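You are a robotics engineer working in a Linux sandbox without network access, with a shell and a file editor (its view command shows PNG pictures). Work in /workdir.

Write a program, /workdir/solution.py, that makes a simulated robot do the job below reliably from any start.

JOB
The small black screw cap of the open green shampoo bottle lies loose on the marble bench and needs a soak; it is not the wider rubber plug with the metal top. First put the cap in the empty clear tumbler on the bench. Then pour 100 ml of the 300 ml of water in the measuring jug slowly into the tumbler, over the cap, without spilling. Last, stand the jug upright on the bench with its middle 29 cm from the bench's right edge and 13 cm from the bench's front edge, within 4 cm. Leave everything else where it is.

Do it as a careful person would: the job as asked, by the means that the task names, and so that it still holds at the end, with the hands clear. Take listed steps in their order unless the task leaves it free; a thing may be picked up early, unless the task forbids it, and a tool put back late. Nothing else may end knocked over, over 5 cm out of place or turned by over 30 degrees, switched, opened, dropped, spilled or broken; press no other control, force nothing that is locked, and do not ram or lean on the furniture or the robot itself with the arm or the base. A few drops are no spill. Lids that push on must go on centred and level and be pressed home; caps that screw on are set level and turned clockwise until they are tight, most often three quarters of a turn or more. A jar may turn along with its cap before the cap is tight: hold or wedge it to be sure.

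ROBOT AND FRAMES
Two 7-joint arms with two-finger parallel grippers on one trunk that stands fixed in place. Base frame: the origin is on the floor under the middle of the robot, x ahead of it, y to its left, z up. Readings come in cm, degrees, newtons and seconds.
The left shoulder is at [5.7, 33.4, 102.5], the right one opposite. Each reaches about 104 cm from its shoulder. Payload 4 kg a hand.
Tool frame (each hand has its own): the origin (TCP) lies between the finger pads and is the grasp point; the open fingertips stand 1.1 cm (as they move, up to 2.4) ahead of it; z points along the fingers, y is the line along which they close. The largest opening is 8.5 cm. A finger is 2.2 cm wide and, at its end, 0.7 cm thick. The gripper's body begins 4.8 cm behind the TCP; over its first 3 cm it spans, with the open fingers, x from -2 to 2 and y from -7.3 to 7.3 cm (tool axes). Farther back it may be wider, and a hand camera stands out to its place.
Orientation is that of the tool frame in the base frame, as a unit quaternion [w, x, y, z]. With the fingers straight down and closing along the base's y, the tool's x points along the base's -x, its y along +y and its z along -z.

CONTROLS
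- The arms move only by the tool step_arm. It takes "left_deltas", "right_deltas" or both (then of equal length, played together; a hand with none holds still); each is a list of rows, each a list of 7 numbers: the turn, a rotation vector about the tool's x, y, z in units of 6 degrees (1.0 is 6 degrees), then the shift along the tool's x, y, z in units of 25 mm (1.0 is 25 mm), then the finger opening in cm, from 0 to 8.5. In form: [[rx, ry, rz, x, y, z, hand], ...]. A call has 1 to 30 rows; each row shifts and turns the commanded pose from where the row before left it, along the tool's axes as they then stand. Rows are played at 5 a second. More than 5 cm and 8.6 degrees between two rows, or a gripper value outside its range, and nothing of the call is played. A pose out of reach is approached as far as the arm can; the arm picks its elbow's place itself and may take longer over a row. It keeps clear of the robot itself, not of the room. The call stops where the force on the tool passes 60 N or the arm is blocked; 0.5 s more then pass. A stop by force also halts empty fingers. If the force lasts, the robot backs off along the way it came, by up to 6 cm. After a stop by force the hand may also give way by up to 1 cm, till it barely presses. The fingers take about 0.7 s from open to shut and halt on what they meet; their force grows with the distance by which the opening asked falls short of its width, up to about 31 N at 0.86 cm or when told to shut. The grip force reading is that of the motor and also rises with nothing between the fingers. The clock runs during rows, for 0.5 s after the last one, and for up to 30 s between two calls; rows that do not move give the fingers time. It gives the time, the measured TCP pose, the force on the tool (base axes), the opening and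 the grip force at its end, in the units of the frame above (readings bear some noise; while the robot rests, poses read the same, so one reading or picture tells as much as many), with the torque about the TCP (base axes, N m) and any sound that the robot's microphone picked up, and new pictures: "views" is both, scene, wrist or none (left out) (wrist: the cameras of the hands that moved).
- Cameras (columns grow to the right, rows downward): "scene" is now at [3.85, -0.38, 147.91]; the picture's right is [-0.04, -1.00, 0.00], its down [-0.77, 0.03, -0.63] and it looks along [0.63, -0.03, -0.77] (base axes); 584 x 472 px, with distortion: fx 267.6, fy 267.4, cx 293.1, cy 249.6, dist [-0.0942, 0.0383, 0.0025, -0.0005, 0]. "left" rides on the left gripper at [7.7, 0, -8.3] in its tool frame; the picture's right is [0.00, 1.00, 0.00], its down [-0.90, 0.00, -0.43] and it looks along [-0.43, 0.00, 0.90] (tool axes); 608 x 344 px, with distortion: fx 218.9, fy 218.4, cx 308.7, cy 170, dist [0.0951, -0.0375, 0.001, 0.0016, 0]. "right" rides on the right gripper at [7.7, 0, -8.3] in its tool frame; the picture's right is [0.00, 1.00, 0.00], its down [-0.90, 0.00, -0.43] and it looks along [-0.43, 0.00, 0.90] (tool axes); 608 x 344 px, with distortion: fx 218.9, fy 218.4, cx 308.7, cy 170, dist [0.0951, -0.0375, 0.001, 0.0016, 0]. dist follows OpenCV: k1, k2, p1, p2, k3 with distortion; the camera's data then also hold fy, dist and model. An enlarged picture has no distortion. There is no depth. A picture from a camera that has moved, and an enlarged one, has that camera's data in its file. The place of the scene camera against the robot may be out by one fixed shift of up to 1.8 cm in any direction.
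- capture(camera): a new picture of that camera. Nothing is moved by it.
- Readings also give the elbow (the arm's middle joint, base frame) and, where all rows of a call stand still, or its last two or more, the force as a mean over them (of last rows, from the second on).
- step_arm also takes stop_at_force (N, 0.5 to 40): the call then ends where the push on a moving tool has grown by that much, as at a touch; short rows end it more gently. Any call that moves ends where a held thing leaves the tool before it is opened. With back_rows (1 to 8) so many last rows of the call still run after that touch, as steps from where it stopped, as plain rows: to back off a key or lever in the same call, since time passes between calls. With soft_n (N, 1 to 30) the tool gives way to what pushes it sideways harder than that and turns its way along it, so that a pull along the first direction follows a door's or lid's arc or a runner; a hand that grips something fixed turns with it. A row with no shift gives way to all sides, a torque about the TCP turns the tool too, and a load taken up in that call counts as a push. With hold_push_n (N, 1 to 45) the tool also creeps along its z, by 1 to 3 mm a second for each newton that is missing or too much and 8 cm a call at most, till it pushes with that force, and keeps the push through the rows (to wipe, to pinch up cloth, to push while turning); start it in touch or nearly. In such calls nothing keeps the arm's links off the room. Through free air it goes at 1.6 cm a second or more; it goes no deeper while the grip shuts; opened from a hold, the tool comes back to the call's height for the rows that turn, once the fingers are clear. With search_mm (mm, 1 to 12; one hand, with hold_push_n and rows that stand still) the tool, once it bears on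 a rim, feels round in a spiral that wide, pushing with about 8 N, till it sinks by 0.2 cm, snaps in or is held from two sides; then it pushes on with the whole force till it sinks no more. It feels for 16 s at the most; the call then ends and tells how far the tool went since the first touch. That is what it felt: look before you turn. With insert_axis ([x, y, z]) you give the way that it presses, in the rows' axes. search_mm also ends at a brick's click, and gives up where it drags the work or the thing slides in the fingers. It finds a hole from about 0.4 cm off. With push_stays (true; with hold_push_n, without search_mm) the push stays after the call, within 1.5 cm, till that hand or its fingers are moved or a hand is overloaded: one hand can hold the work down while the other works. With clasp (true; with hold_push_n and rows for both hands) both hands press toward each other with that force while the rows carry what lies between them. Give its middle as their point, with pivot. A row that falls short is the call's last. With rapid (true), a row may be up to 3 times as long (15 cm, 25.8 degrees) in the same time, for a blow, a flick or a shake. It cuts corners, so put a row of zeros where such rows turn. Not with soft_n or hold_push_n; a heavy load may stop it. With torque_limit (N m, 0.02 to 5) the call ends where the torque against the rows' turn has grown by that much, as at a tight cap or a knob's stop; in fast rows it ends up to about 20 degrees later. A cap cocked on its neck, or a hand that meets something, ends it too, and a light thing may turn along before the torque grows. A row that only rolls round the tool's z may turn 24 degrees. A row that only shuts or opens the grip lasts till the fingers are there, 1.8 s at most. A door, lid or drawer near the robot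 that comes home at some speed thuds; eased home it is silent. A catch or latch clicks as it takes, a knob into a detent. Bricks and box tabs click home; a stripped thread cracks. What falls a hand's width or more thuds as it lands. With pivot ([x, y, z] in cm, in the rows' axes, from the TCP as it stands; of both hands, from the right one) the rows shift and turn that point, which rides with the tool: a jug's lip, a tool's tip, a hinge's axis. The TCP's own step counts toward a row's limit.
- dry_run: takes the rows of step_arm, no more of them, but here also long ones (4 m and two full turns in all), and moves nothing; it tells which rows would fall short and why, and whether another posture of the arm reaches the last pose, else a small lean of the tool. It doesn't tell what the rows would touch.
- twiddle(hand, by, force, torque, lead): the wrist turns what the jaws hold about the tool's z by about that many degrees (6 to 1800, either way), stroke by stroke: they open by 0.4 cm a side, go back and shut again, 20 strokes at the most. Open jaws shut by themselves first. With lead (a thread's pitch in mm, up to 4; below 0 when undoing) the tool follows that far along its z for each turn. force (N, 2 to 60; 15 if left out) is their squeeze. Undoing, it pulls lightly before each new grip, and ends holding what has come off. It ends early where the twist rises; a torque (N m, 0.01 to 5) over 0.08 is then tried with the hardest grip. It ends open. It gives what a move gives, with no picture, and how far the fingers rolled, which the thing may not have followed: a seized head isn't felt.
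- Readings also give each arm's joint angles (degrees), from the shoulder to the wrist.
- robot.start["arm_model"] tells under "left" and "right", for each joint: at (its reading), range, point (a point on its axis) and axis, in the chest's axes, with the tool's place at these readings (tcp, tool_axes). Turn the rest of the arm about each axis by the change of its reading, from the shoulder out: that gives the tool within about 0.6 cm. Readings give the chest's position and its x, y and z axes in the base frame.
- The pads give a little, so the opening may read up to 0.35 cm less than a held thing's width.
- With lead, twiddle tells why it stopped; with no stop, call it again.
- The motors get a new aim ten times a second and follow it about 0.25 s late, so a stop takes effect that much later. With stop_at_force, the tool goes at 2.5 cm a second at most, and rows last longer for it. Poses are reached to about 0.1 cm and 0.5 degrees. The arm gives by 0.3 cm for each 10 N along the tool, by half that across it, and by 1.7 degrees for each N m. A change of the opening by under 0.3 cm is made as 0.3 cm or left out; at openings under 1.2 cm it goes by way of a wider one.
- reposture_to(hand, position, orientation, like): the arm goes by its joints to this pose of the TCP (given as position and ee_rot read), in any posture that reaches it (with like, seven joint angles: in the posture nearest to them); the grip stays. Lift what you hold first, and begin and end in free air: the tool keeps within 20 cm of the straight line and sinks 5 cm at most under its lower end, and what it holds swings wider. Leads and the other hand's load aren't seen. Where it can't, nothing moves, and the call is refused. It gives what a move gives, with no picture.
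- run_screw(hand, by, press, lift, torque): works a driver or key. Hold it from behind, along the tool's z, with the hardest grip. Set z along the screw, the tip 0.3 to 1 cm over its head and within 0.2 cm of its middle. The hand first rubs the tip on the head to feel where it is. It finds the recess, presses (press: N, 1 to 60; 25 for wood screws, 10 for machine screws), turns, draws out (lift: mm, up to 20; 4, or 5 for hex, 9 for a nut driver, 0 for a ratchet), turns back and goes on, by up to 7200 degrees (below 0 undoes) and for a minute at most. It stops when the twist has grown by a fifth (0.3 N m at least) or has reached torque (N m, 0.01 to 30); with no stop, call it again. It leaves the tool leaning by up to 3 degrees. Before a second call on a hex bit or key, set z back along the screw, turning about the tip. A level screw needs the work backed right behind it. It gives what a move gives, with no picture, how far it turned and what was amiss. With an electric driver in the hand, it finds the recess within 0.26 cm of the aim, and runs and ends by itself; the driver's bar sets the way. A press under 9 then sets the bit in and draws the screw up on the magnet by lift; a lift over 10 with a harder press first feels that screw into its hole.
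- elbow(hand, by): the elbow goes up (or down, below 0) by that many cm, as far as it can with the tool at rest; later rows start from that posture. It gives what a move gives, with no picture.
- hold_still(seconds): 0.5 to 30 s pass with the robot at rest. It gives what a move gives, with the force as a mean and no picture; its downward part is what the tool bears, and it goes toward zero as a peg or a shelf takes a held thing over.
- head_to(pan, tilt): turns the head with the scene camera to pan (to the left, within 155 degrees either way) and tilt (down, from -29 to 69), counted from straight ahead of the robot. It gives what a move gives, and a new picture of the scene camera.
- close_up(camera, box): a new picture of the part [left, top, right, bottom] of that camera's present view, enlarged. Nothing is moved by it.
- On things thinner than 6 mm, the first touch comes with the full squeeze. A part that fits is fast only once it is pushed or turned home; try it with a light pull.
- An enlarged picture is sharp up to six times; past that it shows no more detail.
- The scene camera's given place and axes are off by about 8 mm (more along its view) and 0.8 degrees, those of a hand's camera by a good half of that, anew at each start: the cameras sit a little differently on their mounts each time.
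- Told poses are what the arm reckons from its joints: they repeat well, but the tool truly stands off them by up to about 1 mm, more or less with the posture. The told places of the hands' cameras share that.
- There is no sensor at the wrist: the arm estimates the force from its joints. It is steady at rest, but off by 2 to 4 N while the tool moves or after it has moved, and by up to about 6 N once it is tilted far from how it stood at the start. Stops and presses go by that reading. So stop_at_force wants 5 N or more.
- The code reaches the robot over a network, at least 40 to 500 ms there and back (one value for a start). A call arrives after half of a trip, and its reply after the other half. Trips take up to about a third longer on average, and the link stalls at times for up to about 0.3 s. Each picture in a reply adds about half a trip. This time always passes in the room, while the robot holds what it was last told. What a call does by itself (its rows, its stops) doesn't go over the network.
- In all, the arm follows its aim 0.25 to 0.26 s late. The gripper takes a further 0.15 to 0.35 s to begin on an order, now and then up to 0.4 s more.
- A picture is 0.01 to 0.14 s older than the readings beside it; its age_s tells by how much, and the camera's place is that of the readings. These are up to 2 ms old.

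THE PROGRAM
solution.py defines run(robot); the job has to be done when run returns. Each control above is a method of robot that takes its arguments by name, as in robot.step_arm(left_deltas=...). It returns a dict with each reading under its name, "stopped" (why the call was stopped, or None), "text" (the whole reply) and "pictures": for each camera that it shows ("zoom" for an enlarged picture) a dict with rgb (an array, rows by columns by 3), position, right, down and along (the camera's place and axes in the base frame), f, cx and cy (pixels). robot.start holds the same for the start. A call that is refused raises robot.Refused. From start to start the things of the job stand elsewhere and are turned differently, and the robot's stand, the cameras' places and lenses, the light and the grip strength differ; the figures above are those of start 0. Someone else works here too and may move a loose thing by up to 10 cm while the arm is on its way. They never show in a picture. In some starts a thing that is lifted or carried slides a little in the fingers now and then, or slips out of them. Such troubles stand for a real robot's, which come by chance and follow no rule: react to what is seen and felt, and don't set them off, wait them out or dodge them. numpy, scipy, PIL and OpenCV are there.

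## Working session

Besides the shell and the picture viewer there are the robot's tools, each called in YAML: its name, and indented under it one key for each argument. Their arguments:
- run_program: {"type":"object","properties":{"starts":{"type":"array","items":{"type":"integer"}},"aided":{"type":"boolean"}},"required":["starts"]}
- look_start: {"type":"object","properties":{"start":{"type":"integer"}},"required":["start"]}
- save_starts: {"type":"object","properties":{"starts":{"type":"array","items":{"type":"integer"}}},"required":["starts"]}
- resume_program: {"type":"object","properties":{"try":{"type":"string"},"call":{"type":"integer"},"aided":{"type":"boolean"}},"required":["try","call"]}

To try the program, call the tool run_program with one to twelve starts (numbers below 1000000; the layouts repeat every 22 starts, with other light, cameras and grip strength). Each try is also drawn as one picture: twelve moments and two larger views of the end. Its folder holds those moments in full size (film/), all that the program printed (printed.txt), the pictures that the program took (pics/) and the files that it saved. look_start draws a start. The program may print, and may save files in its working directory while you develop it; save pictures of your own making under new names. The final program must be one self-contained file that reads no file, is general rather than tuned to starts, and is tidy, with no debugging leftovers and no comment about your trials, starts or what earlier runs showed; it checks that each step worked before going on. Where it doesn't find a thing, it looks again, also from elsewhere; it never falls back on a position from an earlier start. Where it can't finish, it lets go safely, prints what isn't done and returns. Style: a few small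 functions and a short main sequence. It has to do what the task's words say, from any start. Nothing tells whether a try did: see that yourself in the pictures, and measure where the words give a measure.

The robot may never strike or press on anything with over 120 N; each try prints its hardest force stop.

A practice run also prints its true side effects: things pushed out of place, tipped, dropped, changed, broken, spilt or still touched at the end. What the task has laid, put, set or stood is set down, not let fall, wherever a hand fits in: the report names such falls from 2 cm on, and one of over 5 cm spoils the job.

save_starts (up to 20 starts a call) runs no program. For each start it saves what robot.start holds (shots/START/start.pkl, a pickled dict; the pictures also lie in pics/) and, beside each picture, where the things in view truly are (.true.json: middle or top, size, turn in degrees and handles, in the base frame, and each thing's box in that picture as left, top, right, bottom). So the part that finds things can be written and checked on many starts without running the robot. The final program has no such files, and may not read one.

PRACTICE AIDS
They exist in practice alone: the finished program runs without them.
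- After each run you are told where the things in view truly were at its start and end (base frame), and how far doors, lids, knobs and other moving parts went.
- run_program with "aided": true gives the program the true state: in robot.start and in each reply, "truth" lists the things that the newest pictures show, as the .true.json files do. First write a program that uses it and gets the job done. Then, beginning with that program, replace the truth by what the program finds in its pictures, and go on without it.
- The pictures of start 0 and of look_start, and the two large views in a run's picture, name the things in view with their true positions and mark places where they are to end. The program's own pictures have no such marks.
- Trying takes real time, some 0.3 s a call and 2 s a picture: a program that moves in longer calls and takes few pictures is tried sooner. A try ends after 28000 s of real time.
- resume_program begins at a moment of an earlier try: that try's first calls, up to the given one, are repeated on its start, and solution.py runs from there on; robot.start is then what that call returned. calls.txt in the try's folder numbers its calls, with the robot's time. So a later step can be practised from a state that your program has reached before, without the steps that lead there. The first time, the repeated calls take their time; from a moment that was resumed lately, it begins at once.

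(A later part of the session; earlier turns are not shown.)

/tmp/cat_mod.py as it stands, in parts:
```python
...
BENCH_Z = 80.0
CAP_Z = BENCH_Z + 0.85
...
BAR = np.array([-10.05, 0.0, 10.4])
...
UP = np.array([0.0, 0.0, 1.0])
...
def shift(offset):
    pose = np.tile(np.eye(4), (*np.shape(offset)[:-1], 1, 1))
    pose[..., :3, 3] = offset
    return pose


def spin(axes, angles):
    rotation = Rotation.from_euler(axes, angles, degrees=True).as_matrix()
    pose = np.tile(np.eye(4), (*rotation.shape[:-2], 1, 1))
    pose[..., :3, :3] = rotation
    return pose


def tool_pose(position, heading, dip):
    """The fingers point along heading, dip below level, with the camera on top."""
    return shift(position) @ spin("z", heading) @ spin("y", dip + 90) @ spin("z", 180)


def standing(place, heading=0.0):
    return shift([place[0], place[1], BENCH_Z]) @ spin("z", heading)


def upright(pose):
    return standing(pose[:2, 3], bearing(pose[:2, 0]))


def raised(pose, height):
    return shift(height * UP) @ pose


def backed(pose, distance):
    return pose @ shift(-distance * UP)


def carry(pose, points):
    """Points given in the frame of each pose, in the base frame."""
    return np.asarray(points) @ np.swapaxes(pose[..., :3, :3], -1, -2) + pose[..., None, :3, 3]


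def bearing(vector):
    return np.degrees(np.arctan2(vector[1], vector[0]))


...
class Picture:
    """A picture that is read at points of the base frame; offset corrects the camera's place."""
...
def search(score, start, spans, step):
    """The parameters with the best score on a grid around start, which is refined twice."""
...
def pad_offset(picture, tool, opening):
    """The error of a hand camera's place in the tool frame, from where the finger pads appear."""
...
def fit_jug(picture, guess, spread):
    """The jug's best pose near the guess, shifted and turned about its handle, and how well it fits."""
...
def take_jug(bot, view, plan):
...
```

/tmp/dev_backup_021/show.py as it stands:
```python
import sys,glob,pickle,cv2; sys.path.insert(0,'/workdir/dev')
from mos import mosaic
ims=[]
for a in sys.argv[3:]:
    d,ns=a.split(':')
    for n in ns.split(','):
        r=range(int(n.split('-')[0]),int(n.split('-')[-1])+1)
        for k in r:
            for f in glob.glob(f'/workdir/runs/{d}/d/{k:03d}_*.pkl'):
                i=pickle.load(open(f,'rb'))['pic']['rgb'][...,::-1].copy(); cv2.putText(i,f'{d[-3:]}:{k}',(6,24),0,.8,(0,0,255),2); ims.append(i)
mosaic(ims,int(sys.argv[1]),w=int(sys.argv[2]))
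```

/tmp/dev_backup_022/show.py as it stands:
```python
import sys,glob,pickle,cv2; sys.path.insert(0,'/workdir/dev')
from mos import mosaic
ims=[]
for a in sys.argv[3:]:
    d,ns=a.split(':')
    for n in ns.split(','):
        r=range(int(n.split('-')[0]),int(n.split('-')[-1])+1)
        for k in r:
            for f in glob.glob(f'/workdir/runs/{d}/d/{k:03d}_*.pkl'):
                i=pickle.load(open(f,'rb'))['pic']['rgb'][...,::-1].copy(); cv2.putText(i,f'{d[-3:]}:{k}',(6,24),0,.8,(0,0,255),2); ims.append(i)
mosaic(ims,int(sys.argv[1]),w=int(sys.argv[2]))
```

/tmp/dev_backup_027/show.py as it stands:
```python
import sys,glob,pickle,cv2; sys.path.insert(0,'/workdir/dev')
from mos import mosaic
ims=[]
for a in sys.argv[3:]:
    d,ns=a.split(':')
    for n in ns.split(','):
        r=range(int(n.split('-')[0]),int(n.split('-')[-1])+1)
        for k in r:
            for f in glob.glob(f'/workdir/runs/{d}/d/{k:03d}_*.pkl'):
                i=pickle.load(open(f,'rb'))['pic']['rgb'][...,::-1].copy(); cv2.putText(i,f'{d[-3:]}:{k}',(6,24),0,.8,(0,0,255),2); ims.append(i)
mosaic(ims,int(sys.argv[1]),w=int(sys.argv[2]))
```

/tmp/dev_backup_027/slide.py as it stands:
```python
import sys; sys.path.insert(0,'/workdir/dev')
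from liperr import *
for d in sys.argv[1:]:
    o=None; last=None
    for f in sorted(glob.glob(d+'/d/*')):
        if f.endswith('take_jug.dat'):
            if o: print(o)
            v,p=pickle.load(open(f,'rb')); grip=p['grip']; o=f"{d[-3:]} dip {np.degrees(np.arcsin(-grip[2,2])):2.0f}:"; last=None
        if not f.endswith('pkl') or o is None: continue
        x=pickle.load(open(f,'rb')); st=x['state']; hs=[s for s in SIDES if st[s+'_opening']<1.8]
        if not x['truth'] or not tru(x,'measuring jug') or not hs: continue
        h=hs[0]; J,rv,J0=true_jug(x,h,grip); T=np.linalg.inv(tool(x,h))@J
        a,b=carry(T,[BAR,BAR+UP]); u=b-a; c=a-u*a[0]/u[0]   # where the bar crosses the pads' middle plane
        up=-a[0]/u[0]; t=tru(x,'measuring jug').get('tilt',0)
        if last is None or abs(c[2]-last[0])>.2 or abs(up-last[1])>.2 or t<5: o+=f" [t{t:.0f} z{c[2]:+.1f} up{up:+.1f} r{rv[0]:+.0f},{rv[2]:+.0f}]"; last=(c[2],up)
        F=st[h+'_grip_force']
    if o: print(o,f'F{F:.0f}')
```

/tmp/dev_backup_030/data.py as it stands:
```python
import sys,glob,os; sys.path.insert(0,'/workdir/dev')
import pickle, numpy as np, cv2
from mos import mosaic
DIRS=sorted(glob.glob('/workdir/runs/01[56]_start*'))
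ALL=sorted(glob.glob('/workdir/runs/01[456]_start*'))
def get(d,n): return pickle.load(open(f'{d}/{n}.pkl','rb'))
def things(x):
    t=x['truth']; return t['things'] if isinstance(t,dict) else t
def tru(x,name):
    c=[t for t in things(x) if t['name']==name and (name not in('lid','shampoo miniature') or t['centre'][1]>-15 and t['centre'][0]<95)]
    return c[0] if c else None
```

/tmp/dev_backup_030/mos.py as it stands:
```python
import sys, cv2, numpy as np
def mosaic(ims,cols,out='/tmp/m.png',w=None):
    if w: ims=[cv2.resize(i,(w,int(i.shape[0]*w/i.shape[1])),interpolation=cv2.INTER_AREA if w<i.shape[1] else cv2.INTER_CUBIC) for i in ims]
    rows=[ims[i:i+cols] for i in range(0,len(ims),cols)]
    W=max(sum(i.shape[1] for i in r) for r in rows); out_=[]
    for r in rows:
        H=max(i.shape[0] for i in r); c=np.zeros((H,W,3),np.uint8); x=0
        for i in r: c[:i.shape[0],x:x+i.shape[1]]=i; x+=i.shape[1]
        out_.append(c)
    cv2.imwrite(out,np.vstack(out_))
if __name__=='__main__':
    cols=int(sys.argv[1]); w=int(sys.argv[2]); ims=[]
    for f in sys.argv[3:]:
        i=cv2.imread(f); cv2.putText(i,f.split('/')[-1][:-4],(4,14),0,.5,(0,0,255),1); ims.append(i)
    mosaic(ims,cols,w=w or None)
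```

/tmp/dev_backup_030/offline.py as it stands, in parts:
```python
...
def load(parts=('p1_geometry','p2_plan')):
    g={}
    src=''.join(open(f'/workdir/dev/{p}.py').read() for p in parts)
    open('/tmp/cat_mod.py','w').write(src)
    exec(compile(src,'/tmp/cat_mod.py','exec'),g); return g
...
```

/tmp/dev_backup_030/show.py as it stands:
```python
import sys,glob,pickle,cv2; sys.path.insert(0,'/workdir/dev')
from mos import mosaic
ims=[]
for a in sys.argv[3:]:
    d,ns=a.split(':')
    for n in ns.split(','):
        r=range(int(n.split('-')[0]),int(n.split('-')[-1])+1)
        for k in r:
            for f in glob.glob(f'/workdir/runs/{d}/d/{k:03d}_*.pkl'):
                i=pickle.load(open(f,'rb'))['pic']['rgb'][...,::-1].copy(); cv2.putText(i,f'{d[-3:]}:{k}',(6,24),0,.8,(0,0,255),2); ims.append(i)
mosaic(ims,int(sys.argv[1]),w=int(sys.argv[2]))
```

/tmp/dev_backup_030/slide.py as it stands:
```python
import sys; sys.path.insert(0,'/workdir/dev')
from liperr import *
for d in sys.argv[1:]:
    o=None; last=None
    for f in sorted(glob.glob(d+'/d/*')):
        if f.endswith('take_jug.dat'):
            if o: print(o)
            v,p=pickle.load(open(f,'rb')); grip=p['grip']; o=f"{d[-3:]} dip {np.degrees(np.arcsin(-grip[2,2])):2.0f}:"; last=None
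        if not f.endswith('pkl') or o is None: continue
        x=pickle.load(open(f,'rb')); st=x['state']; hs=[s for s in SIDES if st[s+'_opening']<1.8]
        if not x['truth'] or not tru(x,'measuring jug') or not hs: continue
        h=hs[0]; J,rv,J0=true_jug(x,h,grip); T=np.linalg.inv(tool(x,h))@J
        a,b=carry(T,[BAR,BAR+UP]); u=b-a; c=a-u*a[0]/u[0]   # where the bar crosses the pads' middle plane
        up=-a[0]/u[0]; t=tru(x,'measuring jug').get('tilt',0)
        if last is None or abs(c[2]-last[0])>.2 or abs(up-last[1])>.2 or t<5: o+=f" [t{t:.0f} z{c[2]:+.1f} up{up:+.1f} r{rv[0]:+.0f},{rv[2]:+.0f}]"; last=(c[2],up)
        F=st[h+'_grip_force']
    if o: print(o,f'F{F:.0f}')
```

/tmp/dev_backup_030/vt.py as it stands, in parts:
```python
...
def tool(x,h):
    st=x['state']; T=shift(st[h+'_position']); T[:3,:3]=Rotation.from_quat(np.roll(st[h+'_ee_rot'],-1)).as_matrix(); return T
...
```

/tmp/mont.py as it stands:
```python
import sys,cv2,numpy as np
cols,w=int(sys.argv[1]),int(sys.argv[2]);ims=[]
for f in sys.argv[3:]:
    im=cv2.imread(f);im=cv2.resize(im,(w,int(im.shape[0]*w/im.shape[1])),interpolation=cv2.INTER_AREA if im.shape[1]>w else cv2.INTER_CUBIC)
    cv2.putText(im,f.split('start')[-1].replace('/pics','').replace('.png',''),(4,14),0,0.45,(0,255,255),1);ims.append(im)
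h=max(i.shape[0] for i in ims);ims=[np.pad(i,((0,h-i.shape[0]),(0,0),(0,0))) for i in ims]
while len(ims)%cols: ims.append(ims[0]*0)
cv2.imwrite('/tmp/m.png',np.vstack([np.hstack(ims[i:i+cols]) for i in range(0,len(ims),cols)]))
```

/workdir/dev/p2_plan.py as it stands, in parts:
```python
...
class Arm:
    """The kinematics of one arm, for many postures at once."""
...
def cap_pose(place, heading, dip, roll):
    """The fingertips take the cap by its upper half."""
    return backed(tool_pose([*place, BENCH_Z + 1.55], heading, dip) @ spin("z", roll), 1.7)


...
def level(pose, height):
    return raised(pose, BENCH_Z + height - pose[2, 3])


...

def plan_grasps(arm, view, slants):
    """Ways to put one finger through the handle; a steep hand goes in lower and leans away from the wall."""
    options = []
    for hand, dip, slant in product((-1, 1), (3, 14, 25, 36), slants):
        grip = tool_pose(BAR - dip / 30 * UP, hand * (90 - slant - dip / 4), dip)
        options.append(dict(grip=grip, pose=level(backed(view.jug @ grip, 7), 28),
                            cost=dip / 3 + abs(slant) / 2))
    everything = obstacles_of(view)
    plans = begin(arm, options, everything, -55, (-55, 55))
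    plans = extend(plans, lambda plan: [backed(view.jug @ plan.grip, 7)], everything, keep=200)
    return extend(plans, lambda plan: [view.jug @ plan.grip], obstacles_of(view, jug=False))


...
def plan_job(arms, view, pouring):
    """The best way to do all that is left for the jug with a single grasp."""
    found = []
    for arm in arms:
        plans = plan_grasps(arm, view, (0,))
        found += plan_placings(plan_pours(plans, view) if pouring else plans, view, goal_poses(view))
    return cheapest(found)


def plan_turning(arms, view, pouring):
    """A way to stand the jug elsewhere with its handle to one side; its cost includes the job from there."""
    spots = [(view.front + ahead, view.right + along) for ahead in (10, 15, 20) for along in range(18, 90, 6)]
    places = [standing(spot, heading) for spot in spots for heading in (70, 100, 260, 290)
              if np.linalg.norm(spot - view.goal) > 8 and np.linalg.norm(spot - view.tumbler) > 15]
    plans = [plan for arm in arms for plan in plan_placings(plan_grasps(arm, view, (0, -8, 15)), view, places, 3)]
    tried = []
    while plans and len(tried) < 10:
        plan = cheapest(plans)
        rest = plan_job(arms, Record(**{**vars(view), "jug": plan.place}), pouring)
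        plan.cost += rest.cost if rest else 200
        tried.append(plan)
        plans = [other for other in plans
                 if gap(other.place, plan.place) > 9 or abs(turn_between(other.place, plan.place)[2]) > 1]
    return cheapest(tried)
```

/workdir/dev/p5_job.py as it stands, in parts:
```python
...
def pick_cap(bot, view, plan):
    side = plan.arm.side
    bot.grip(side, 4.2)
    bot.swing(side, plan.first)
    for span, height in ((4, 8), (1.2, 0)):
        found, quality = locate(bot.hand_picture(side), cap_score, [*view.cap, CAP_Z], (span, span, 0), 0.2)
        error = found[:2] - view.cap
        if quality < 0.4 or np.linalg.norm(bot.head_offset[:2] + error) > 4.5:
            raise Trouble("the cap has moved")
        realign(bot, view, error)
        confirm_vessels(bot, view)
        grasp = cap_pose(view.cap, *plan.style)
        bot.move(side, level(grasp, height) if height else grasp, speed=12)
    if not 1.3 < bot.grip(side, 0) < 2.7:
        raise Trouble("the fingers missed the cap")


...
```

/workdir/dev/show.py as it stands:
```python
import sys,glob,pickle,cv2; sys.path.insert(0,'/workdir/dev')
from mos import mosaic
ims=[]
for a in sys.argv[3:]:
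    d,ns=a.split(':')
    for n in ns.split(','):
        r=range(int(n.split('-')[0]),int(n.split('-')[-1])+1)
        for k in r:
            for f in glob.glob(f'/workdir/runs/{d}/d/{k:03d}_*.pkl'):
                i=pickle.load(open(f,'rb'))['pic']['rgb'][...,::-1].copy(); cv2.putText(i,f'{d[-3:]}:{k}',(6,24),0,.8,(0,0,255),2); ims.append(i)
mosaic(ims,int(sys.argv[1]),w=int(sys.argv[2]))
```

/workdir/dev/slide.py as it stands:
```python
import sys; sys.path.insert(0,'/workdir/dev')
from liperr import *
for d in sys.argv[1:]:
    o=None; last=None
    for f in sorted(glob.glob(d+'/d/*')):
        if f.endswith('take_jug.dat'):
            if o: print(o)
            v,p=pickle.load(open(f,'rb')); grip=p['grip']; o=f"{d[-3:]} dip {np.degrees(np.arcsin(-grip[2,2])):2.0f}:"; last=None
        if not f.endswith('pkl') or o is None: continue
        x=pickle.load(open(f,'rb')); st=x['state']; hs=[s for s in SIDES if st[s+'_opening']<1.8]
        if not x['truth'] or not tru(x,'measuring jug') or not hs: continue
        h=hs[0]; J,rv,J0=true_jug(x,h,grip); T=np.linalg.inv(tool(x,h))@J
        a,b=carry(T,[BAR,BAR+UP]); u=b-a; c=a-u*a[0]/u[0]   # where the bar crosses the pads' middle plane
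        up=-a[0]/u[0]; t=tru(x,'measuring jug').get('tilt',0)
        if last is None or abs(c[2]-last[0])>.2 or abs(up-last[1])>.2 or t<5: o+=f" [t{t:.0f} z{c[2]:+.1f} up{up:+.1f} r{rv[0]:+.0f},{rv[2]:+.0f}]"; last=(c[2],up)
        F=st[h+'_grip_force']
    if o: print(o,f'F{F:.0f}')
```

```bash
cd /workdir; export OMP_NUM_THREADS=1; python3 - <<'EOF'
import glob,pickle,numpy as np,sys
for f in sorted(glob.glob('runs/032*/d/*take_jug.dat')):
    a=pickle.load(open(f,'rb'))
    g=a[1]['grip']; dip=np.degrees(np.arcsin(-g[2,2])); h=np.degrees(np.arctan2(g[1,2],g[0,2]))
    print(f[14:17],'dip %.0f slant %.0f cost %.0f'%(dip,90-abs(h),a[1]['cost']),'pour' if 'heading' in a[1] else 'turn', end=' | ')
EOF
echo; python3 dev/slide.py runs/032* runs/022_start184| grep "dip  3\|184"; grep -E "take_jug|fit_jug|check_grip|set_down|grip r|grip l|survey|STOP" runs/032_start242/log.txt | cut -c1-170 | sed -n 5,16p; python3 dev/liperr.py runs/032* 2>&1 | cut -c1-170
```

```text
242 dip 25 slant 21 cost 71 turn | 242 dip 3 slant 1 cost 32 pour | 245 dip 36 slant 24 cost 93 turn | 245 dip 3 slant 1 cost 22 pour | 250 dip 36 slant 9 cost 71 pour | 252 dip 3 slant 1 cost 25 pour | 254 dip 36 slant 9 cost 53 pour | 257 dip 25 slant 6 cost 48 pour | 260 dip 3 slant 1 cost 27 turn | 260 dip 3 slant 1 cost 17 pour | 261 dip 3 slant 1 cost 44 turn | 261 dip 25 slant 6 cost 33 pour | 267 dip 36 slant 1 cost 81 turn | 267 dip 3 slant 1 cost 23 pour | 282 dip 3 slant 1 cost 30 turn | 282 dip 3 slant 1 cost 17 pour | 
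242 dip  3: [t3 z-0.8 up-0.2 r+3,+4] [t1 z-0.5 up-0.3 r-1,+4] [t1 z-0.5 up-0.4 r-1,+4] F32
245 dip  3: [t1 z-0.0 up-0.2 r+0,+1] [t1 z-0.0 up-0.1 r-0,+1] [t2 z-0.0 up-0.1 r+0,+1] F44
252 dip  3: [t1 z+0.0 up-0.0 r-0,+0] [t2 z+0.1 up-0.0 r+0,-0] [t0 z+0.1 up-0.1 r-1,-1] F32
260 dip  3: [t0 z-0.1 up+0.0 r+0,+1]
260 dip  3: [t2 z-0.2 up-0.1 r-2,-3] [t2 z-0.1 up-0.1 r+1,-3] [t4 z-0.7 up-0.1 r-3,-6] F39
261 dip  3: [t1 z-0.2 up-0.1 r+0,-1]
267 dip  3: [t1 z-0.3 up-0.0 r-1,-0] [t1 z-0.3 up-0.0 r-0,-0] [t1 z-0.4 up-0.1 r+0,+1] F29
282 dip  3: [t1 z+0.0 up-0.2 r-0,-0]
282 dip  3: [t1 z+0.1 up-0.2 r-0,+0] [t1 z+0.1 up-0.1 r-0,-0] [t2 z+0.3 up-0.2 r+0,+0] F23
184 dip 14: [t5 z-0.6 up-0.2 r+4,+1]
184 dip  3: [t1 z-0.0 up-0.0 r+0,+0] [t1 z-0.0 up-0.0 r+0,+0] [t2 z-0.1 up-0.1 r-0,+1] F45
[  59.0   134] 31 survey () -> (tumbler=[66.34  5.57] goal=[ 73.18 -30.52] jug=[ 74.61 -21.68  80.  ]@-23)
[  59.0   184] 31 > take_jug (cost=71.43 drop=3 side=right gdip=25.00 place=[ 80.18 -23.52  80.  ]@-100)
[  84.0   198] 32 grip right 2.7 2.76 [0.5, 1.9, -1.2]
[  92.3   218] 39 fit_jug () -> ([ 74.65 -21.81  80.19]@-22, 0.79)
[  98.3   225] 41 grip right 0 1.15 [-2.6, 0.6, 1.1]
[  98.3   225] 41 > set_down ([ 80.22 -23.66  80.  ]@-100, 3)
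[ 104.3   238] 43 fit_jug () -> ([ 79.74 -22.59  82.38]@-95, 0.47)
[ 108.2   244] 44 check_grip bar [-0.22 -0.13 -0.01] yaw 4.9
[ 111.2   250] STOP 46 step_arm stopped in row 6 (right hand): the force on the tool changed by as much as was asked; the commanded pose now lies on the row's line, as fa
[ 112.4   253] 47 grip right 2.7 2.69 [-1.0, 0.6, 1.8]
[ 127.1   291] 54 survey () -> (tumbler=[66.34  5.57] goal=[ 73.18 -30.52] jug=[ 80.06 -23.48  80.  ]@-101)
[ 127.1   293] 54 > take_jug (cost=31.96 lift=12 heading=210 drop=12 side=left gdip=3.00 place=[ 72.58 -31.56  80.  ]@-120)
242 left hd 210 tilt 71 lip(ahead,left,up) [ 0.04 -0.15 11.4 ] lowest [ 0.03 -0.36 11.4 ] rot [-0.56  0.03  4.1 ] bar [-0.08 -0.62  0.25]
245 left hd 255 tilt 70 lip(ahead,left,up) [ 0.27 -0.3  11.67] lowest [ 0.26  0.   11.66] rot [ 0.08 -1.47  0.46] bar [-0.07 -0.05 -0.07]
250 right hd 135 tilt 70 lip(ahead,left,up) [-0.15  0.8  11.79] lowest [-0.2   1.2  11.78] rot [ 0.2   0.92 -2.61] bar [-0.02  0.25 -0.67]
252 right hd 120 tilt 70 lip(ahead,left,up) [ 0.1   0.39 11.76] lowest [ 0.1   0.19 11.76] rot [-0.1  -1.56 -0.21] bar [-0.05 -0.04 -0.04]
254 right hd 150 tilt 70 lip(ahead,left,up) [ 0.72  0.56 11.89] lowest [ 0.68  0.15 11.88] rot [ 0.05 -0.4   0.47] bar [ 0.08  0.03 -0.12]
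257 left hd 90 tilt 70 lip(ahead,left,up) [ 0.23  0.27 11.57] lowest [ 0.23  0.17 11.57] rot [-0.05 -0.21  1.87] bar [-0.06 -0.06 -0.06]
260 right hd 135 tilt 72 lip(ahead,left,up) [-0.03  0.04 11.45] lowest [-0.03  0.04 11.45] rot [ 0.19  0.25 -3.28] bar [0.07 0.15 0.17]
261 left hd 90 tilt 71 lip(ahead,left,up) [ 0.03  0.58 11.51] lowest [ 0.03  0.27 11.51] rot [-0.08 -0.07  1.21] bar [-0.05 -0.07 -0.1 ]
267 left hd 255 tilt 71 lip(ahead,left,up) [ 0.47 -0.72 11.5 ] lowest [ 0.47 -0.41 11.5 ] rot [-0.26 -1.57  0.37] bar [-0.07 -0.38 -0.03]
282 right hd 135 tilt 71 lip(ahead,left,up) [-0.08  0.26 11.81] lowest [-0.09 -0.04 11.8 ] rot [-0.18 -0.29 -0.2 ] bar [-0.14 -0.1   0.01]
```

```bash
cd /workdir; export OMP_NUM_THREADS=1; python3 - <<'EOF'
def sub(path, old, new, n=1):
    s=open(path).read(); assert s.count(old)==n, (path, old, s.count(old)); open(path,'w').write(s.replace(old,new))
sub('dev/p2_plan.py', '''def plan_grasps(arm, view, slants):''', '''def plan_grasps(arm, view, other_slants=()):''')
sub('dev/p2_plan.py', '''    for hand, dip, slant in product((-1, 1), (3, 14, 25, 36), slants):
        grip = tool_pose(BAR - dip / 30 * UP, hand * (90 - slant - dip / 4), dip)
        options.append(dict(grip=grip, pose=level(backed(view.jug @ grip, 7), 28),
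                            cost=dip / 3 + abs(slant) / 2))
''', '''    for hand, dip in product((-1, 1), (3, 14, 25, 36)):
        for slant in (dip / 5, *other_slants):
            grip = tool_pose(BAR - dip / 30 * UP, hand * (90 - slant), dip)
            options.append(dict(grip=grip, pose=level(backed(view.jug @ grip, 7), 28),
                                cost=dip / 3 + abs(slant - dip / 5)))
''')
sub('dev/p2_plan.py', 'plan_grasps(arm, view, (0,))', 'plan_grasps(arm, view)')
sub('dev/p2_plan.py', '(0, -8, 15)', '(-3, 2, 14)')
sub('dev/p2_plan.py', '''    """The fingertips take the cap by its upper half."""
    return backed(tool_pose([*place, BENCH_Z + 1.55], heading, dip) @ spin("z", roll), 1.7)
''', '''    """The fingertips close round the cap just clear of the bench."""
    pose = backed(tool_pose([*place, CAP_Z], heading, dip) @ spin("z", roll), 1.7)
    tips = carry(pose, list(product((-1.1, 1.1), (-2, 2), (2.4,))))
    return raised(pose, BENCH_Z + 0.25 - tips[:, 2].min())
''')
sub('dev/p5_job.py', 'if quality < 0.4 or np.linalg.norm(bot.head_offset', 'if quality < 0.3 or np.linalg.norm(bot.head_offset')
EOF
./build.sh final
cat > /tmp/slant2.py <<'EOF'
import glob,pickle,numpy as np,sys,re,time
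sys.path.insert(0,'/workdir'); import solution as m
for d in sorted(glob.glob('runs/0*'),reverse=True):
    n=int(re.search(r'start(\d+)',d)[1])%22; fs=sorted(glob.glob(d+'/d/*take_jug.dat'))
    if int(d[5:8])<21 or n not in eval(sys.argv[1]) or not fs: continue
    v,p=pickle.load(open(fs[0],'rb')); start=pickle.load(open(f'shots/{n}/start.pkl','rb'));t0=time.time()
    arms=[m.Arm(start,s) for s in m.SIDES]; view=m.Record(**{**v,'failed_pours':[]})
    plan=m.plan_job(arms,view,True); kind='job '
    if plan is None or plan.cost>55:
        t=m.plan_turning(arms,view,True)
        if t and (plan is None or t.cost+10<plan.cost): plan,kind=t,'turn'
    print(d[5:],n,'none' if plan is None else f'{kind} {plan.arm.side[0]} cost {plan.cost:.0f} dip {np.degrees(np.arcsin(-plan.grip[2,2])):.0f} slant {90-abs(np.degrees(np.arctan2(plan.grip[1,2],plan.grip[0,2]))):.0f}',f'{time.time()-t0:.0f}s',flush=True)
EOF
timeout 570 python3 /tmp/slant2.py "(0,3,8,16)"
```

```text
1066 ../solution.py
032_start267 3 turn l cost 82 dip 36 slant -3 15s
032_start250 8 turn l cost 75 dip 14 slant 3 13s
032_start245 3 turn l cost 88 dip 36 slant -3 15s
032_start242 0 turn r cost 92 dip 36 slant 7 12s
031_start311 3 turn l cost 79 dip 36 slant -3 17s
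029_start258 16 job  r cost 66 dip 36 slant 7 16s
029_start236 16 job  r cost 64 dip 36 slant 7 14s
028_start236 16 job  l cost 62 dip 36 slant 7 15s
028_start223 3 turn l cost 79 dip 36 slant -3 16s
028_start220 0 turn r cost 96 dip 36 slant 7 12s
026_start236 16 job  l cost 51 dip 36 slant 7 1s
023_start201 3 turn l cost 85 dip 36 slant -3 15s
022_start184 8 job  r cost 86 dip 36 slant 7 12s
021_start170 16 job  r cost 148 dip 36 slant 7 15s
021_start157 3 turn l cost 84 dip 36 slant -3 15s
021_start154 0 turn r cost 99 dip 36 slant 7 12s
```

```bash
cd /workdir; export OMP_NUM_THREADS=1; cat > /tmp/pregrasp.py <<'EOF'
import sys,json; sys.path.insert(0,'/workdir/dev')
from vt import *
globals().update(load(('p1_geometry','p2_plan','p3_robot','p4_vision','p5_job')))
def truejug(x):
    j=tru(x,'measuring jug'); J=standing((0,0),j['yaw']+180); return shift([*(np.array(j['centre'][:2])-(J[:3,:3]@[-2.45,0,0])[:2]),0])@J
SP=(1, 1.3, 0.2, 0.3, 0.3, 5)
def err(F,J): 
    e=np.linalg.inv(J)@upright(F); return np.r_[(carry(e,[BAR])[0]-BAR)[:2],bearing(e[:2,0])]
if __name__=='__main__':
  for d in sorted(glob.glob('runs/02[3-9]*')+glob.glob('runs/03[12]*')):
    v=None
    for f in sorted(glob.glob(d+'/d/*')):
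        if f.endswith('take_jug.dat'): v,p=pickle.load(open(f,'rb')); dip=np.degrees(np.arcsin(-p['grip'][2,2]))
        if v is None or not(f.endswith('left.pkl') or f.endswith('right.pkl')): continue
        x=pickle.load(open(f,'rb')); st=x['state']; h=f.split('_')[-1][:-4]; vv,v=v,None
        if not x['truth'] or not tru(x,'measuring jug') or st[h+'_opening']<2 or dip<20: continue
        T=tool(x,h); fit=pad_offset(Picture(x['pic']),T,st[h+'_opening']); best=max(fit,x['hand'][h],key=lambda a:a[1]); J=truejug(x); o=''
        for off in (best,fit):
            F,q=fit_jug(Picture(x['pic'],T[:3,:3]@off[0]),vv['jug'],SP); o+=f' | off {off[0].round(2)} {off[1]:.2f} err {err(F,J).round(2)} q {q:.2f}'
        print(f[5:8],f[14:17],h[0],f'dip {dip:.0f} head {err(vv["jug"],J).round(1)}',o,flush=True)
  x=pickle.load(open('runs/031_start311/d/039_left.pkl','rb')); J=truejug(x); T0=tool(x,'left')
  def cam(j):
    C=shift(j['position']);C[:3,:3]=Rotation.from_matrix(np.array([j['right'],j['down'],j['along']]).T).as_matrix();return C
  M=np.linalg.inv(T0)@cam(x['pic']); j=json.load(open('runs/030_start311/pics/051_left.json'));j['rgb']=cv2.imread('runs/030_start311/pics/051_left.png')[...,::-1].copy()
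  T=cam(j)@np.linalg.inv(M); fit=pad_offset(Picture(j),T,2.7); v,p=pickle.load(open('runs/031_start311/d/031_take_jug.dat','rb'))
  for off in (fit,x['hand']['left']):
    F,q=fit_jug(Picture(j,T[:3,:3]@off[0]),v['jug'],SP); print('030/311',off,err(F,J),q)
EOF
python3 /tmp/pregrasp.py
```

```text
023 201 l dip 36 head [-0.1  0.2 -3. ]  | off [ 0.61 -0.27  0.08] 0.76 err [-0.25 -0.    1.25] q 0.49 | off [ 0.61 -0.27  0.08] 0.76 err [-0.25 -0.    1.25] q 0.49
023 208 l dip 36 head [-0.1 -0.3  1. ]  | off [ 0.11 -0.64 -0.13] 0.72 err [0.08 0.12 0.32] q 0.54 | off [ 0.04 -0.64 -0.18] 0.72 err [0.08 0.2  0.32] q 0.54
026 217 l dip 25 head [-1.2  1.1 -1. ]  | off [ 0.08  0.13 -0.03] 0.71 err [ 0.02 -0.35  0.5 ] q 0.77 | off [ 0.01  0.12 -0.4 ] 0.71 err [ 0.05 -0.02  0.64] q 0.77
026 217 l dip 36 head [-1.3  0.7 -1. ]  | off [ 0.08  0.13 -0.03] 0.71 err [-0.01 -0.23  0.12] q 0.58 | off [-0.09  0.11 -0.13] 0.68 err [ 0.01 -0.05  0.09] q 0.58
026 236 r dip 36 head [ 0.1  0.6 -2. ]  | off [ 0.3   0.48 -0.77] 0.67 err [-0.01  0.07  0.55] q 0.54 | off [ 0.3   0.48 -0.77] 0.67 err [-0.01  0.07  0.55] q 0.54
028 220 r dip 36 head [-0.2  0.4 -1. ]  | off [ 0.2  -0.11 -0.47] 0.68 err [-0.09  0.02 -0.16] q 0.56 | off [ 0.2  -0.11 -0.47] 0.68 err [-0.09  0.02 -0.16] q 0.56
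028 223 l dip 36 head [-0.2 -0.3  1. ]  | off [0.06 0.07 0.09] 0.73 err [-0.08  0.17  0.39] q 0.52 | off [0.06 0.07 0.09] 0.73 err [-0.08  0.17  0.39] q 0.52
028 236 r dip 36 head [-0.1 -0.1 -1. ]  | off [ 0.4   0.48 -0.93] 0.70 err [0.07 0.12 0.99] q 0.56 | off [ 0.4   0.48 -0.93] 0.70 err [0.07 0.12 0.99] q 0.56
028 239 l dip 25 head [0.4 0.1 0. ]  | off [ 0.26 -0.4  -0.29] 0.74 err [0.19 0.27 0.35] q 0.79 | off [ 0.28 -0.37 -0.26] 0.73 err [0.16 0.23 0.35] q 0.79
029 236 r dip 36 head [-1.4 -0.   0. ]  | off [ 0.46  0.47 -0.91] 0.69 err [-0.05 -0.03 -0.04] q 0.51 | off [ 0.46  0.47 -0.91] 0.69 err [-0.05 -0.03 -0.04] q 0.51
029 258 r dip 36 head [ 0.3 -0.3 -1. ]  | off [-0.44 -0.23 -0.12] 0.74 err [-0.11 -0.05  0.32] q 0.54 | off [-0.44 -0.23 -0.12] 0.74 err [-0.11 -0.05  0.32] q 0.54
031 311 l dip 36 head [-0.3 -0.2  1. ]  | off [0.02 0.08 0.8 ] 0.67 err [-0.11  0.    1.1 ] q 0.47 | off [0.02 0.08 0.8 ] 0.67 err [-0.11  0.    1.1 ] q 0.47
032 242 r dip 25 head [-0.2  0.2 -1. ]  | off [ 0.23  0.04 -0.01] 0.75 err [-0.08 -0.14  0.02] q 0.79 | off [ 0.23  0.04 -0.01] 0.75 err [-0.08 -0.14  0.02] q 0.79
032 245 l dip 36 head [-0.4  0.3 -3. ]  | off [ 0.94  0.13 -0.9 ] 0.76 err [-0.03 -0.05  0.49] q 0.60 | off [ 0.78  0.03 -0.5 ] 0.74 err [-0.09  0.11  0.96] q 0.61
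032 250 r dip 36 head [ 0.   0.7 -1. ]  | off [-0.14 -0.06  0.03] 0.73 err [-0.11  0.21 -1.19] q 0.63 | off [-0.14 -0.06  0.03] 0.73 err [-0.11  0.21 -1.19] q 0.63
032 254 r dip 36 head [-0.5  0.9 -2. ]  | off [-0.16  0.18  0.78] 0.73 err [-0.04  0.02 -0.91] q 0.65 | off [-0.16  0.18  0.78] 0.73 err [-0.04  0.02 -0.91] q 0.65
032 257 l dip 25 head [-0.9  1.4 -2. ]  | off [ 0.06 -0.12  0.39] 0.79 err [ 0.11  0.14 -1.38] q 0.72 | off [ 0.11 -0.02  0.3 ] 0.72 err [ 0.02  0.18 -1.32] q 0.72
032 261 l dip 25 head [ 0.2  0.7 -1. ]  | off [ 0.2   0.31 -0.12] 0.72 err [ 0.01  0.03 -0.77] q 0.76 | off [ 0.17  0.29 -0.1 ] 0.69 err [ 0.03  0.02 -0.78] q 0.76
032 267 l dip 36 head [-0.3 -0.  -1. ]  | off [ 0.12 -0.06  0.17] 0.75 err [-0.22  0.1   0.83] q 0.53 | off [ 0.12 -0.06  0.17] 0.75 err [-0.22  0.1   0.83] q 0.53
030/311 (array([-0.11,  0.08,  0.92]), np.float32(0.6717743)) [-0.09  0.01  1.02] 0.4681994935147409
030/311 (array([ 0.08, -0.01,  0.83]), np.float32(0.63300127)) [-0.17  0.05  1.06] 0.47940595181758483
```

```bash
cd /workdir; export OMP_NUM_THREADS=1; cat > /tmp/cmp311.py <<'EOF'
import sys,json; sys.path.insert(0,'/tmp'); from pregrasp import *
x=pickle.load(open('runs/031_start311/d/039_left.pkl','rb')); J=truejug(x); T0=tool(x,'left')
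def cam(j):
    C=shift(j['position']);C[:3,:3]=Rotation.from_matrix(np.array([j['right'],j['down'],j['along']]).T).as_matrix();return C
M=np.linalg.inv(T0)@cam(x['pic'])
def show(n,T): print(n,T[:3,3].round(2),'heading',bearing(T[:2,2]).round(1),'dip',np.degrees(np.arcsin(-T[2,2])).round(1))
show('replay',T0); print('jug',J[:3,3],bearing(J[:2,0]))
for n in ('051','058','065','088','108','113'):
    show(n,cam(json.load(open(f'runs/030_start311/pics/{n}_left.json')))@np.linalg.inv(M))
show('replay 44',tool(pickle.load(open('runs/031_start311/d/044_left.pkl','rb')),'left'))
EOF
python3 /tmp/cmp311.py; python3 dev/show.py 2 608 031_start311:39,44; python3 - <<'EOF'
import cv2,numpy as np
a=cv2.imread('/tmp/m.png'); b=np.hstack([cv2.imread(f'/workdir/runs/030_start311/pics/{n}_left.png') for n in ('051','058')]); cv2.imwrite('/tmp/m.png',np.vstack([a,b]))
EOF
```

```text
replay [71.53  0.47 93.21] heading -19.6 dip 36.1
jug [ 73.42 -11.19  80.  ] -111.00000000000004
051 [71.42  0.41 93.26] heading -19.9 dip 36.1
058 [ 76.89  32.71 101.17] heading 20.4 dip 35.8
065 [77.13 -1.82 92.68] heading -23.0 dip 38.0
088 [72.54 -0.92 93.23] heading -10.1 dip 35.9
108 [75.85 -2.24 93.33] heading -18.7 dip 36.1
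113 [87.2  15.15 92.23] heading 5.4 dip 36.2
replay 44 [ 76.94  32.68 101.24] heading 19.9 dip 35.7
```

View /tmp/m.png

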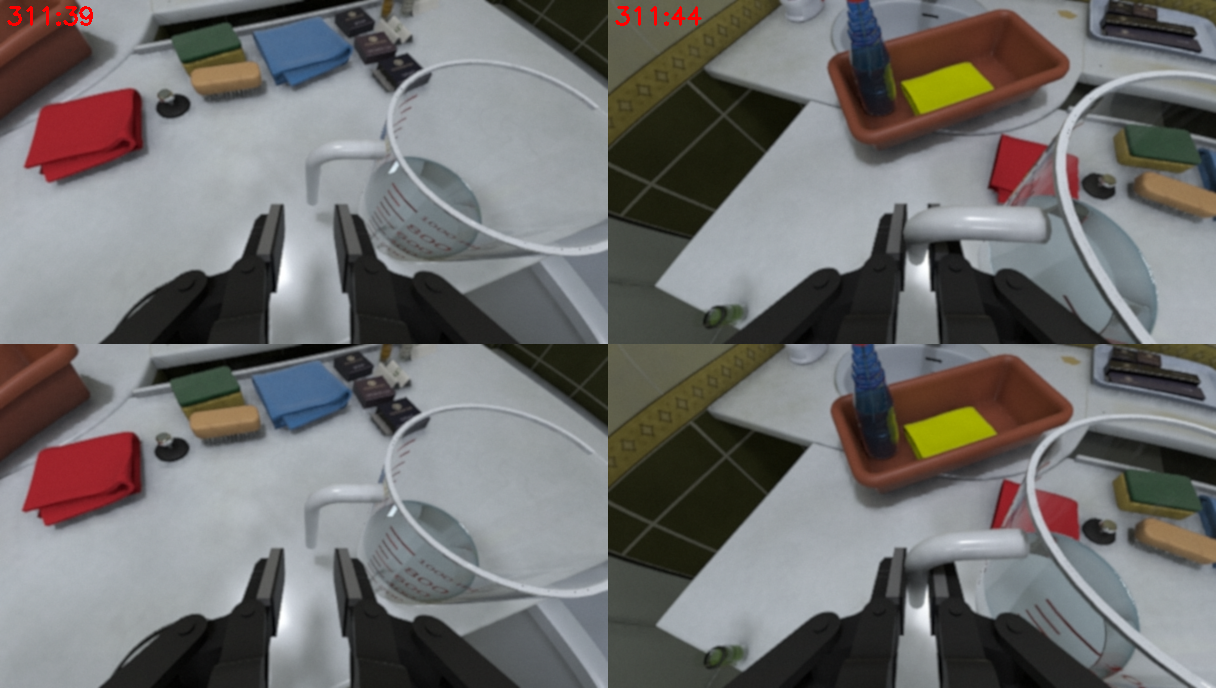

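```bash
cd /workdir; cp solution.py /tmp/solution_wip.py; cat > solution.py <<'EOF'
import numpy as np
def show(robot, tag):
    r = robot.capture(camera="left")
    for t in r.get("truth") or []:
        if "jug" in str(t.get("name")) or "tumbler" in str(t.get("name")):
            print(tag, {k: v for k, v in t.items() if k in ("name", "centre", "middle", "yaw", "tilt")})
def run(robot):
    s = robot.start
    print(s["left_position"], s["left_ee_rot"], s["left_opening"], s["left_ft_force"], s["left_joint angles"], s["left_elbow"])
    show(robot, "approached")
    r = robot.step_arm(left_deltas=[[0, 0, 0, 0, 0, 0, 0]]); print(r["left_opening"], r["left_grip_force"])
    show(robot, "gripped")
EOF
```

```text
(no output)
```

resume_program:
  try: "030_start311"
  call: 40
  aided: true

```text
start 311: the program ran to its end; ended at 109 s after 3 calls; force stops 0; side effects: jug is still touched; picture: runs/033_start311/film.png
truly, at the start (base frame, cm): lid middle [77.0, 34.0, 80.8], turned -90.0 degrees; tumbler middle [69.5, 8.5, 84.6], turned 56.0 degrees; measuring jug middle [74.3, -8.9, 87.3], turned 69.0 degrees
truly, at the end (base frame, cm): tumbler middle [69.5, 8.5, 84.6], turned 56.0 degrees; measuring jug middle [74.8, -8.9, 87.3], turned 68.0 degrees; front strip top [77.8, 7.2, 80.0], turned -90.0 degrees; nail brush middle [99.5, 3.0, 81.7], turned -96.0 degrees; empty soap box flap middle [93.5, -19.2, 80.4], turned to 62.0 degrees (shut 0.0, open 88.0); basin plug middle [99.0, 11.5, 81.3], turned -90.0 degrees; empty soap box middle [93.7, -22.5, 80.8], turned -87.0 degrees; glass cloth middle [104.5, -9.7, 81.1], its own corners [[98.4, -3.6, 80.3], [98.0, -4.7, 80.8], [96.6, -5.6, 81.1], [98.7, -3.5, 81.8]],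 28% lying open; shower cap box flap middle [100.7, -18.8, 80.8], turned to 0.0 degrees (shut 0.0, open 88.0); toilet cloth middle [97.3, 20.9, 81.2], its own corners [[92.6, 26.6, 80.3], [92.1, 25.7, 80.8], [90.5, 24.9, 81.0], [92.4, 26.6, 82.0]], 28% lying open; shower cap box middle [100.5, -21.5, 80.8], turned -94.0 degrees; sponge middle [108.0, 4.5, 81.6]; soap box flap middle [108.2, -18.9, 80.8], turned to 0.0 degrees (shut 0.0, open 88.0); soap wrapper middle [103.4, -27.0, 80.7], its own corners [[100.5, -24.5, 80.0], [100.4, -29.3, 80.0], [106.4, -29.5, 80.0], [106.5, -24.6, 80.0]], 70% lying open; soap box middle [108.5, -21.5, 80.8], turned -84.0 degrees; lid middle [109.0, -28.0, 84.9], turned -90.0 degrees
truly, parts that move: bathroom door turns from 0 (shut) to 88 (open) degrees: 0 at the start, 0 to 0 on the way, 0 at the end; spray trigger turns from 0 (shut) to 20 (open) degrees: -0 at the start, -0 to -0 on the way, -0 at the end; empty soap box flap turns from 0 (shut) to 88 (open) degrees: 62 at the start, 62 to 62 on the way, 62 at the end; soap box flap turns from 0 (shut) to 88 (open) degrees: 0 at the start, 0 to 0 on the way, 0 at the end; shower cap box flap turns from 0 (shut) to 88 (open) degrees: 0 at the start, 0 to 0 on the way, 0 at the end
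[77.11, -1.59, 89.13] [0.079, 0.878, -0.154, 0.446] 2.73 [0.8, 1.1, 0.1] [12.7, 53.8, -28.6, 84.7, -59.4, -25.0, 70.0] [39.1, 26.19, 127.6]
approached {'name': 'tumbler', 'centre': [69.5, 8.5, 84.6], 'yaw': 56.0, 'tilt': 0}
approached {'name': 'measuring jug', 'centre': [74.6, -9.1, 87.3], 'yaw': 67.0, 'tilt': 0}
1.17 28.4
gripped {'name': 'tumbler', 'centre': [69.5, 8.5, 84.6], 'yaw': 56.0, 'tilt': 0}
gripped {'name': 'measuring jug', 'centre': [74.8, -8.9, 87.3], 'yaw': 68.0, 'tilt': 0}
```

resume_program:
  try: "031_start311"
  call: 40
  aided: true

```text
start 311: the program ran to its end; ended at 124 s after 3 calls; force stops 0; side effects: jug is still touched; picture: runs/034_start311/film.png
truly, at the start (base frame, cm): lid middle [77.0, 34.0, 80.8], turned -90.0 degrees; tumbler middle [69.5, 8.5, 84.6], turned 56.0 degrees; measuring jug middle [74.3, -8.9, 87.3], turned 69.0 degrees
truly, at the end (base frame, cm): tumbler middle [69.5, 8.5, 84.6], turned 56.0 degrees; measuring jug middle [74.7, -8.9, 87.3], turned 68.0 degrees; front strip top [77.8, 7.2, 80.0], turned -90.0 degrees; nail brush middle [99.5, 3.0, 81.7], turned -96.0 degrees; empty soap box flap middle [93.5, -19.2, 80.4], turned to 62.0 degrees (shut 0.0, open 88.0); basin plug middle [99.0, 11.5, 81.3], turned -90.0 degrees; empty soap box middle [93.7, -22.5, 80.8], turned -87.0 degrees; glass cloth middle [104.5, -9.7, 81.1], its own corners [[98.4, -3.6, 80.3], [98.0, -4.7, 80.8], [96.6, -5.6, 81.1], [98.7, -3.5, 81.8]], 28% lying open; shower cap box flap middle [100.7, -18.8, 80.8], turned to 0.0 degrees (shut 0.0, open 88.0); toilet cloth middle [97.3, 20.9, 81.2], its own corners [[92.6, 26.6, 80.3], [92.1, 25.7, 80.8], [90.5, 24.9, 81.0], [92.4, 26.6, 82.0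]], 28% lying open; shower cap box middle [100.5, -21.5, 80.8], turned -94.0 degrees; sponge middle [108.0, 4.5, 81.6]; soap box flap middle [108.2, -18.9, 80.8], turned to 0.0 degrees (shut 0.0, open 88.0); soap wrapper middle [103.4, -27.0, 80.7], its own corners [[100.5, -24.5, 80.0], [100.4, -29.3, 80.0], [106.4, -29.5, 80.0], [106.5, -24.6, 80.0]], 70% lying open; soap box middle [108.5, -21.5, 80.8], turned -84.0 degrees; lid middle [109.0, -28.0, 84.9], turned -90.0 degrees
truly, parts that move: bathroom door turns from 0 (shut) to 88 (open) degrees: 0 at the start, 0 to 0 on the way, 0 at the end; spray trigger turns from 0 (shut) to 20 (open) degrees: -0 at the start, -0 to -0 on the way, -0 at the end; empty soap box flap turns from 0 (shut) to 88 (open) degrees: 62 at the start, 62 to 62 on the way, 62 at the end; soap box flap turns from 0 (shut) to 88 (open) degrees: 0 at the start, 0 to 0 on the way, 0 at the end; shower cap box flap turns from 0 (shut) to 88 (open) degrees: 0 at the start, 0 to 0 on the way, 0 at the end
[77.1, -1.62, 89.24] [0.08, 0.878, -0.156, 0.445] 2.73 [1.2, 0.7, -0.4] [12.3, 53.8, -29.1, 84.7, -59.5, -24.8, 70.6] [39.1, 26.39, 127.6]
approached {'name': 'tumbler', 'centre': [69.5, 8.5, 84.6], 'yaw': 56.0, 'tilt': 0}
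approached {'name': 'measuring jug', 'centre': [74.6, -9.1, 87.3], 'yaw': 67.0, 'tilt': 0}
1.17 28.4
gripped {'name': 'tumbler', 'centre': [69.5, 8.5, 84.6], 'yaw': 56.0, 'tilt': 0}
gripped {'name': 'measuring jug', 'centre': [74.7, -8.9, 87.3], 'yaw': 68.0, 'tilt': 0}
```

```bash
cd /workdir; cp solution.py /tmp/probe.py; cp /tmp/solution_wip.py solution.py
```

```text
(no output)
```

```bash
cd /workdir; grep -h "STOP" runs/02[1-9]*/log.txt runs/03*/log.txt | grep -o "stopped in row [0-9]* .\{0,45\}" | sed 's/(.* hand)//' | sort | uniq -c; grep -h "set_down" runs/02[1-9]*/log.txt runs/03*/log.txt | wc -l; sed 's/if "jug" in str(t.get("name")) or "tumbler" in str(t.get("name"))/if "jug" in str(t.get("name"))/' /tmp/probe.py | sed 's/    show(robot, "gripped")/    show(robot, "gripped"); robot.head_to(pan=150, tilt=-20)/' > solution.py
```

```text
      6 stopped in row 10 : the force on the tool changed b
     16 stopped in row 10 : the force on the tool changed by
      2 stopped in row 11 : the held thing left the tool; th
      1 stopped in row 18 : the held thing left the tool; th
      1 stopped in row 6 : the force on the tool changed b
      1 stopped in row 9 : the force on the tool changed by
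79
```

resume_program:
  try: "030_start311"
  call: 69
  aided: true

```text
start 311: the program ran to its end; ended at 201 s after 4 calls; force stops 0; side effects: none; picture: runs/035_start311/film.png
truly, at the start (base frame, cm): lid middle [77.0, 34.0, 80.8], turned -90.0 degrees; tumbler middle [69.5, 8.5, 84.6], turned 56.0 degrees; measuring jug middle [74.3, -8.9, 87.3], turned 69.0 degrees
truly, at the end (base frame, cm): tumbler middle [69.4, 8.3, 84.6], turned 54.0 degrees; measuring jug middle [76.9, -10.7, 87.3], turned 55.0 degrees; front strip top [77.8, 7.2, 80.0], turned -90.0 degrees; nail brush middle [99.5, 3.0, 81.7], turned -96.0 degrees; empty soap box flap middle [93.5, -19.2, 80.4], turned to 62.0 degrees (shut 0.0, open 88.0); basin plug middle [99.0, 11.5, 81.3], turned -90.0 degrees; empty soap box middle [93.7, -22.5, 80.8], turned -87.0 degrees; glass cloth middle [104.5, -9.7, 81.1], its own corners [[98.4, -3.6, 80.3], [98.0, -4.7, 80.8], [96.6, -5.6, 81.1], [98.7, -3.5, 81.8]], 28% lying open; shower cap box flap middle [100.7, -18.8, 80.8], turned to 0.0 degrees (shut 0.0, open 88.0); toilet cloth middle [97.3, 20.9, 81.2], its own corners [[92.6, 26.6, 80.3], [92.1, 25.7, 80.8], [90.5, 24.9, 81.0], [92.4, 26.6, 82.0]], 28% lying open; shower cap box middle [100.5, -21.5, 80.8], turned -94.0 degrees; sponge middle [108.0, 4.5, 81.6]; soap box flap middle [108.2, -18.9, 80.8], turned to 0.0 degrees (shut 0.0, open 88.0); soap wrapper middle [103.4, -27.0, 80.7], its own corners [[100.5, -24.5, 80.0], [100.4, -29.3, 80.0], [106.4, -29.5, 80.0], [106.5, -24.6, 80.0]], 70% lying open; soap box middle [108.5, -21.5, 80.8], turned -84.0 degrees; lid middle [109.0, -28.0, 84.9], turned -90.0 degrees
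truly, parts that move: empty soap box flap turns from 0 (shut) to 88 (open) degrees: 62 at the start, 62 to 62 on the way, 62 at the end; shower cap box flap turns from 0 (shut) to 88 (open) degrees: 0 at the start, 0 to 0 on the way, 0 at the end; soap box flap turns from 0 (shut) to 88 (open) degrees: 0 at the start, 0 to 0 on the way, 0 at the end; spray trigger turns from 0 (shut) to 20 (open) degrees: -0 at the start, -0 to -0 on the way, -0 at the end; bathroom door turns from 0 (shut) to 88 (open) degrees: 0 at the start, 0 to 0 on the way, 0 at the end
[78.23, -1.96, 89.28] [0.035, 0.888, -0.069, 0.453] 2.67 [1.6, 0.7, -2.9] [19.5, 55.4, -25.7, 78.8, -73.0, -34.4, 73.0] [38.7, 21.99, 126.6]
approached {'name': 'measuring jug', 'centre': [76.9, -10.7, 87.3], 'yaw': 55.0, 'tilt': 0}
0.0 23.0
gripped {'name': 'measuring jug', 'centre': [76.9, -10.7, 87.3], 'yaw': 55.0, 'tilt': 0}
```

```bash
cd /workdir; cp /tmp/solution_wip.py solution.py; ls runs/035_start311/pics; python3 /tmp/mont.py 2 608 runs/030_start311/pics/088_left.png $(ls runs/035_start311/pics/*left.png | tail -3)
```

```text
094_left.json
094_left.png
096_left.json
096_left.png
097_scene.json
097_scene.png
```

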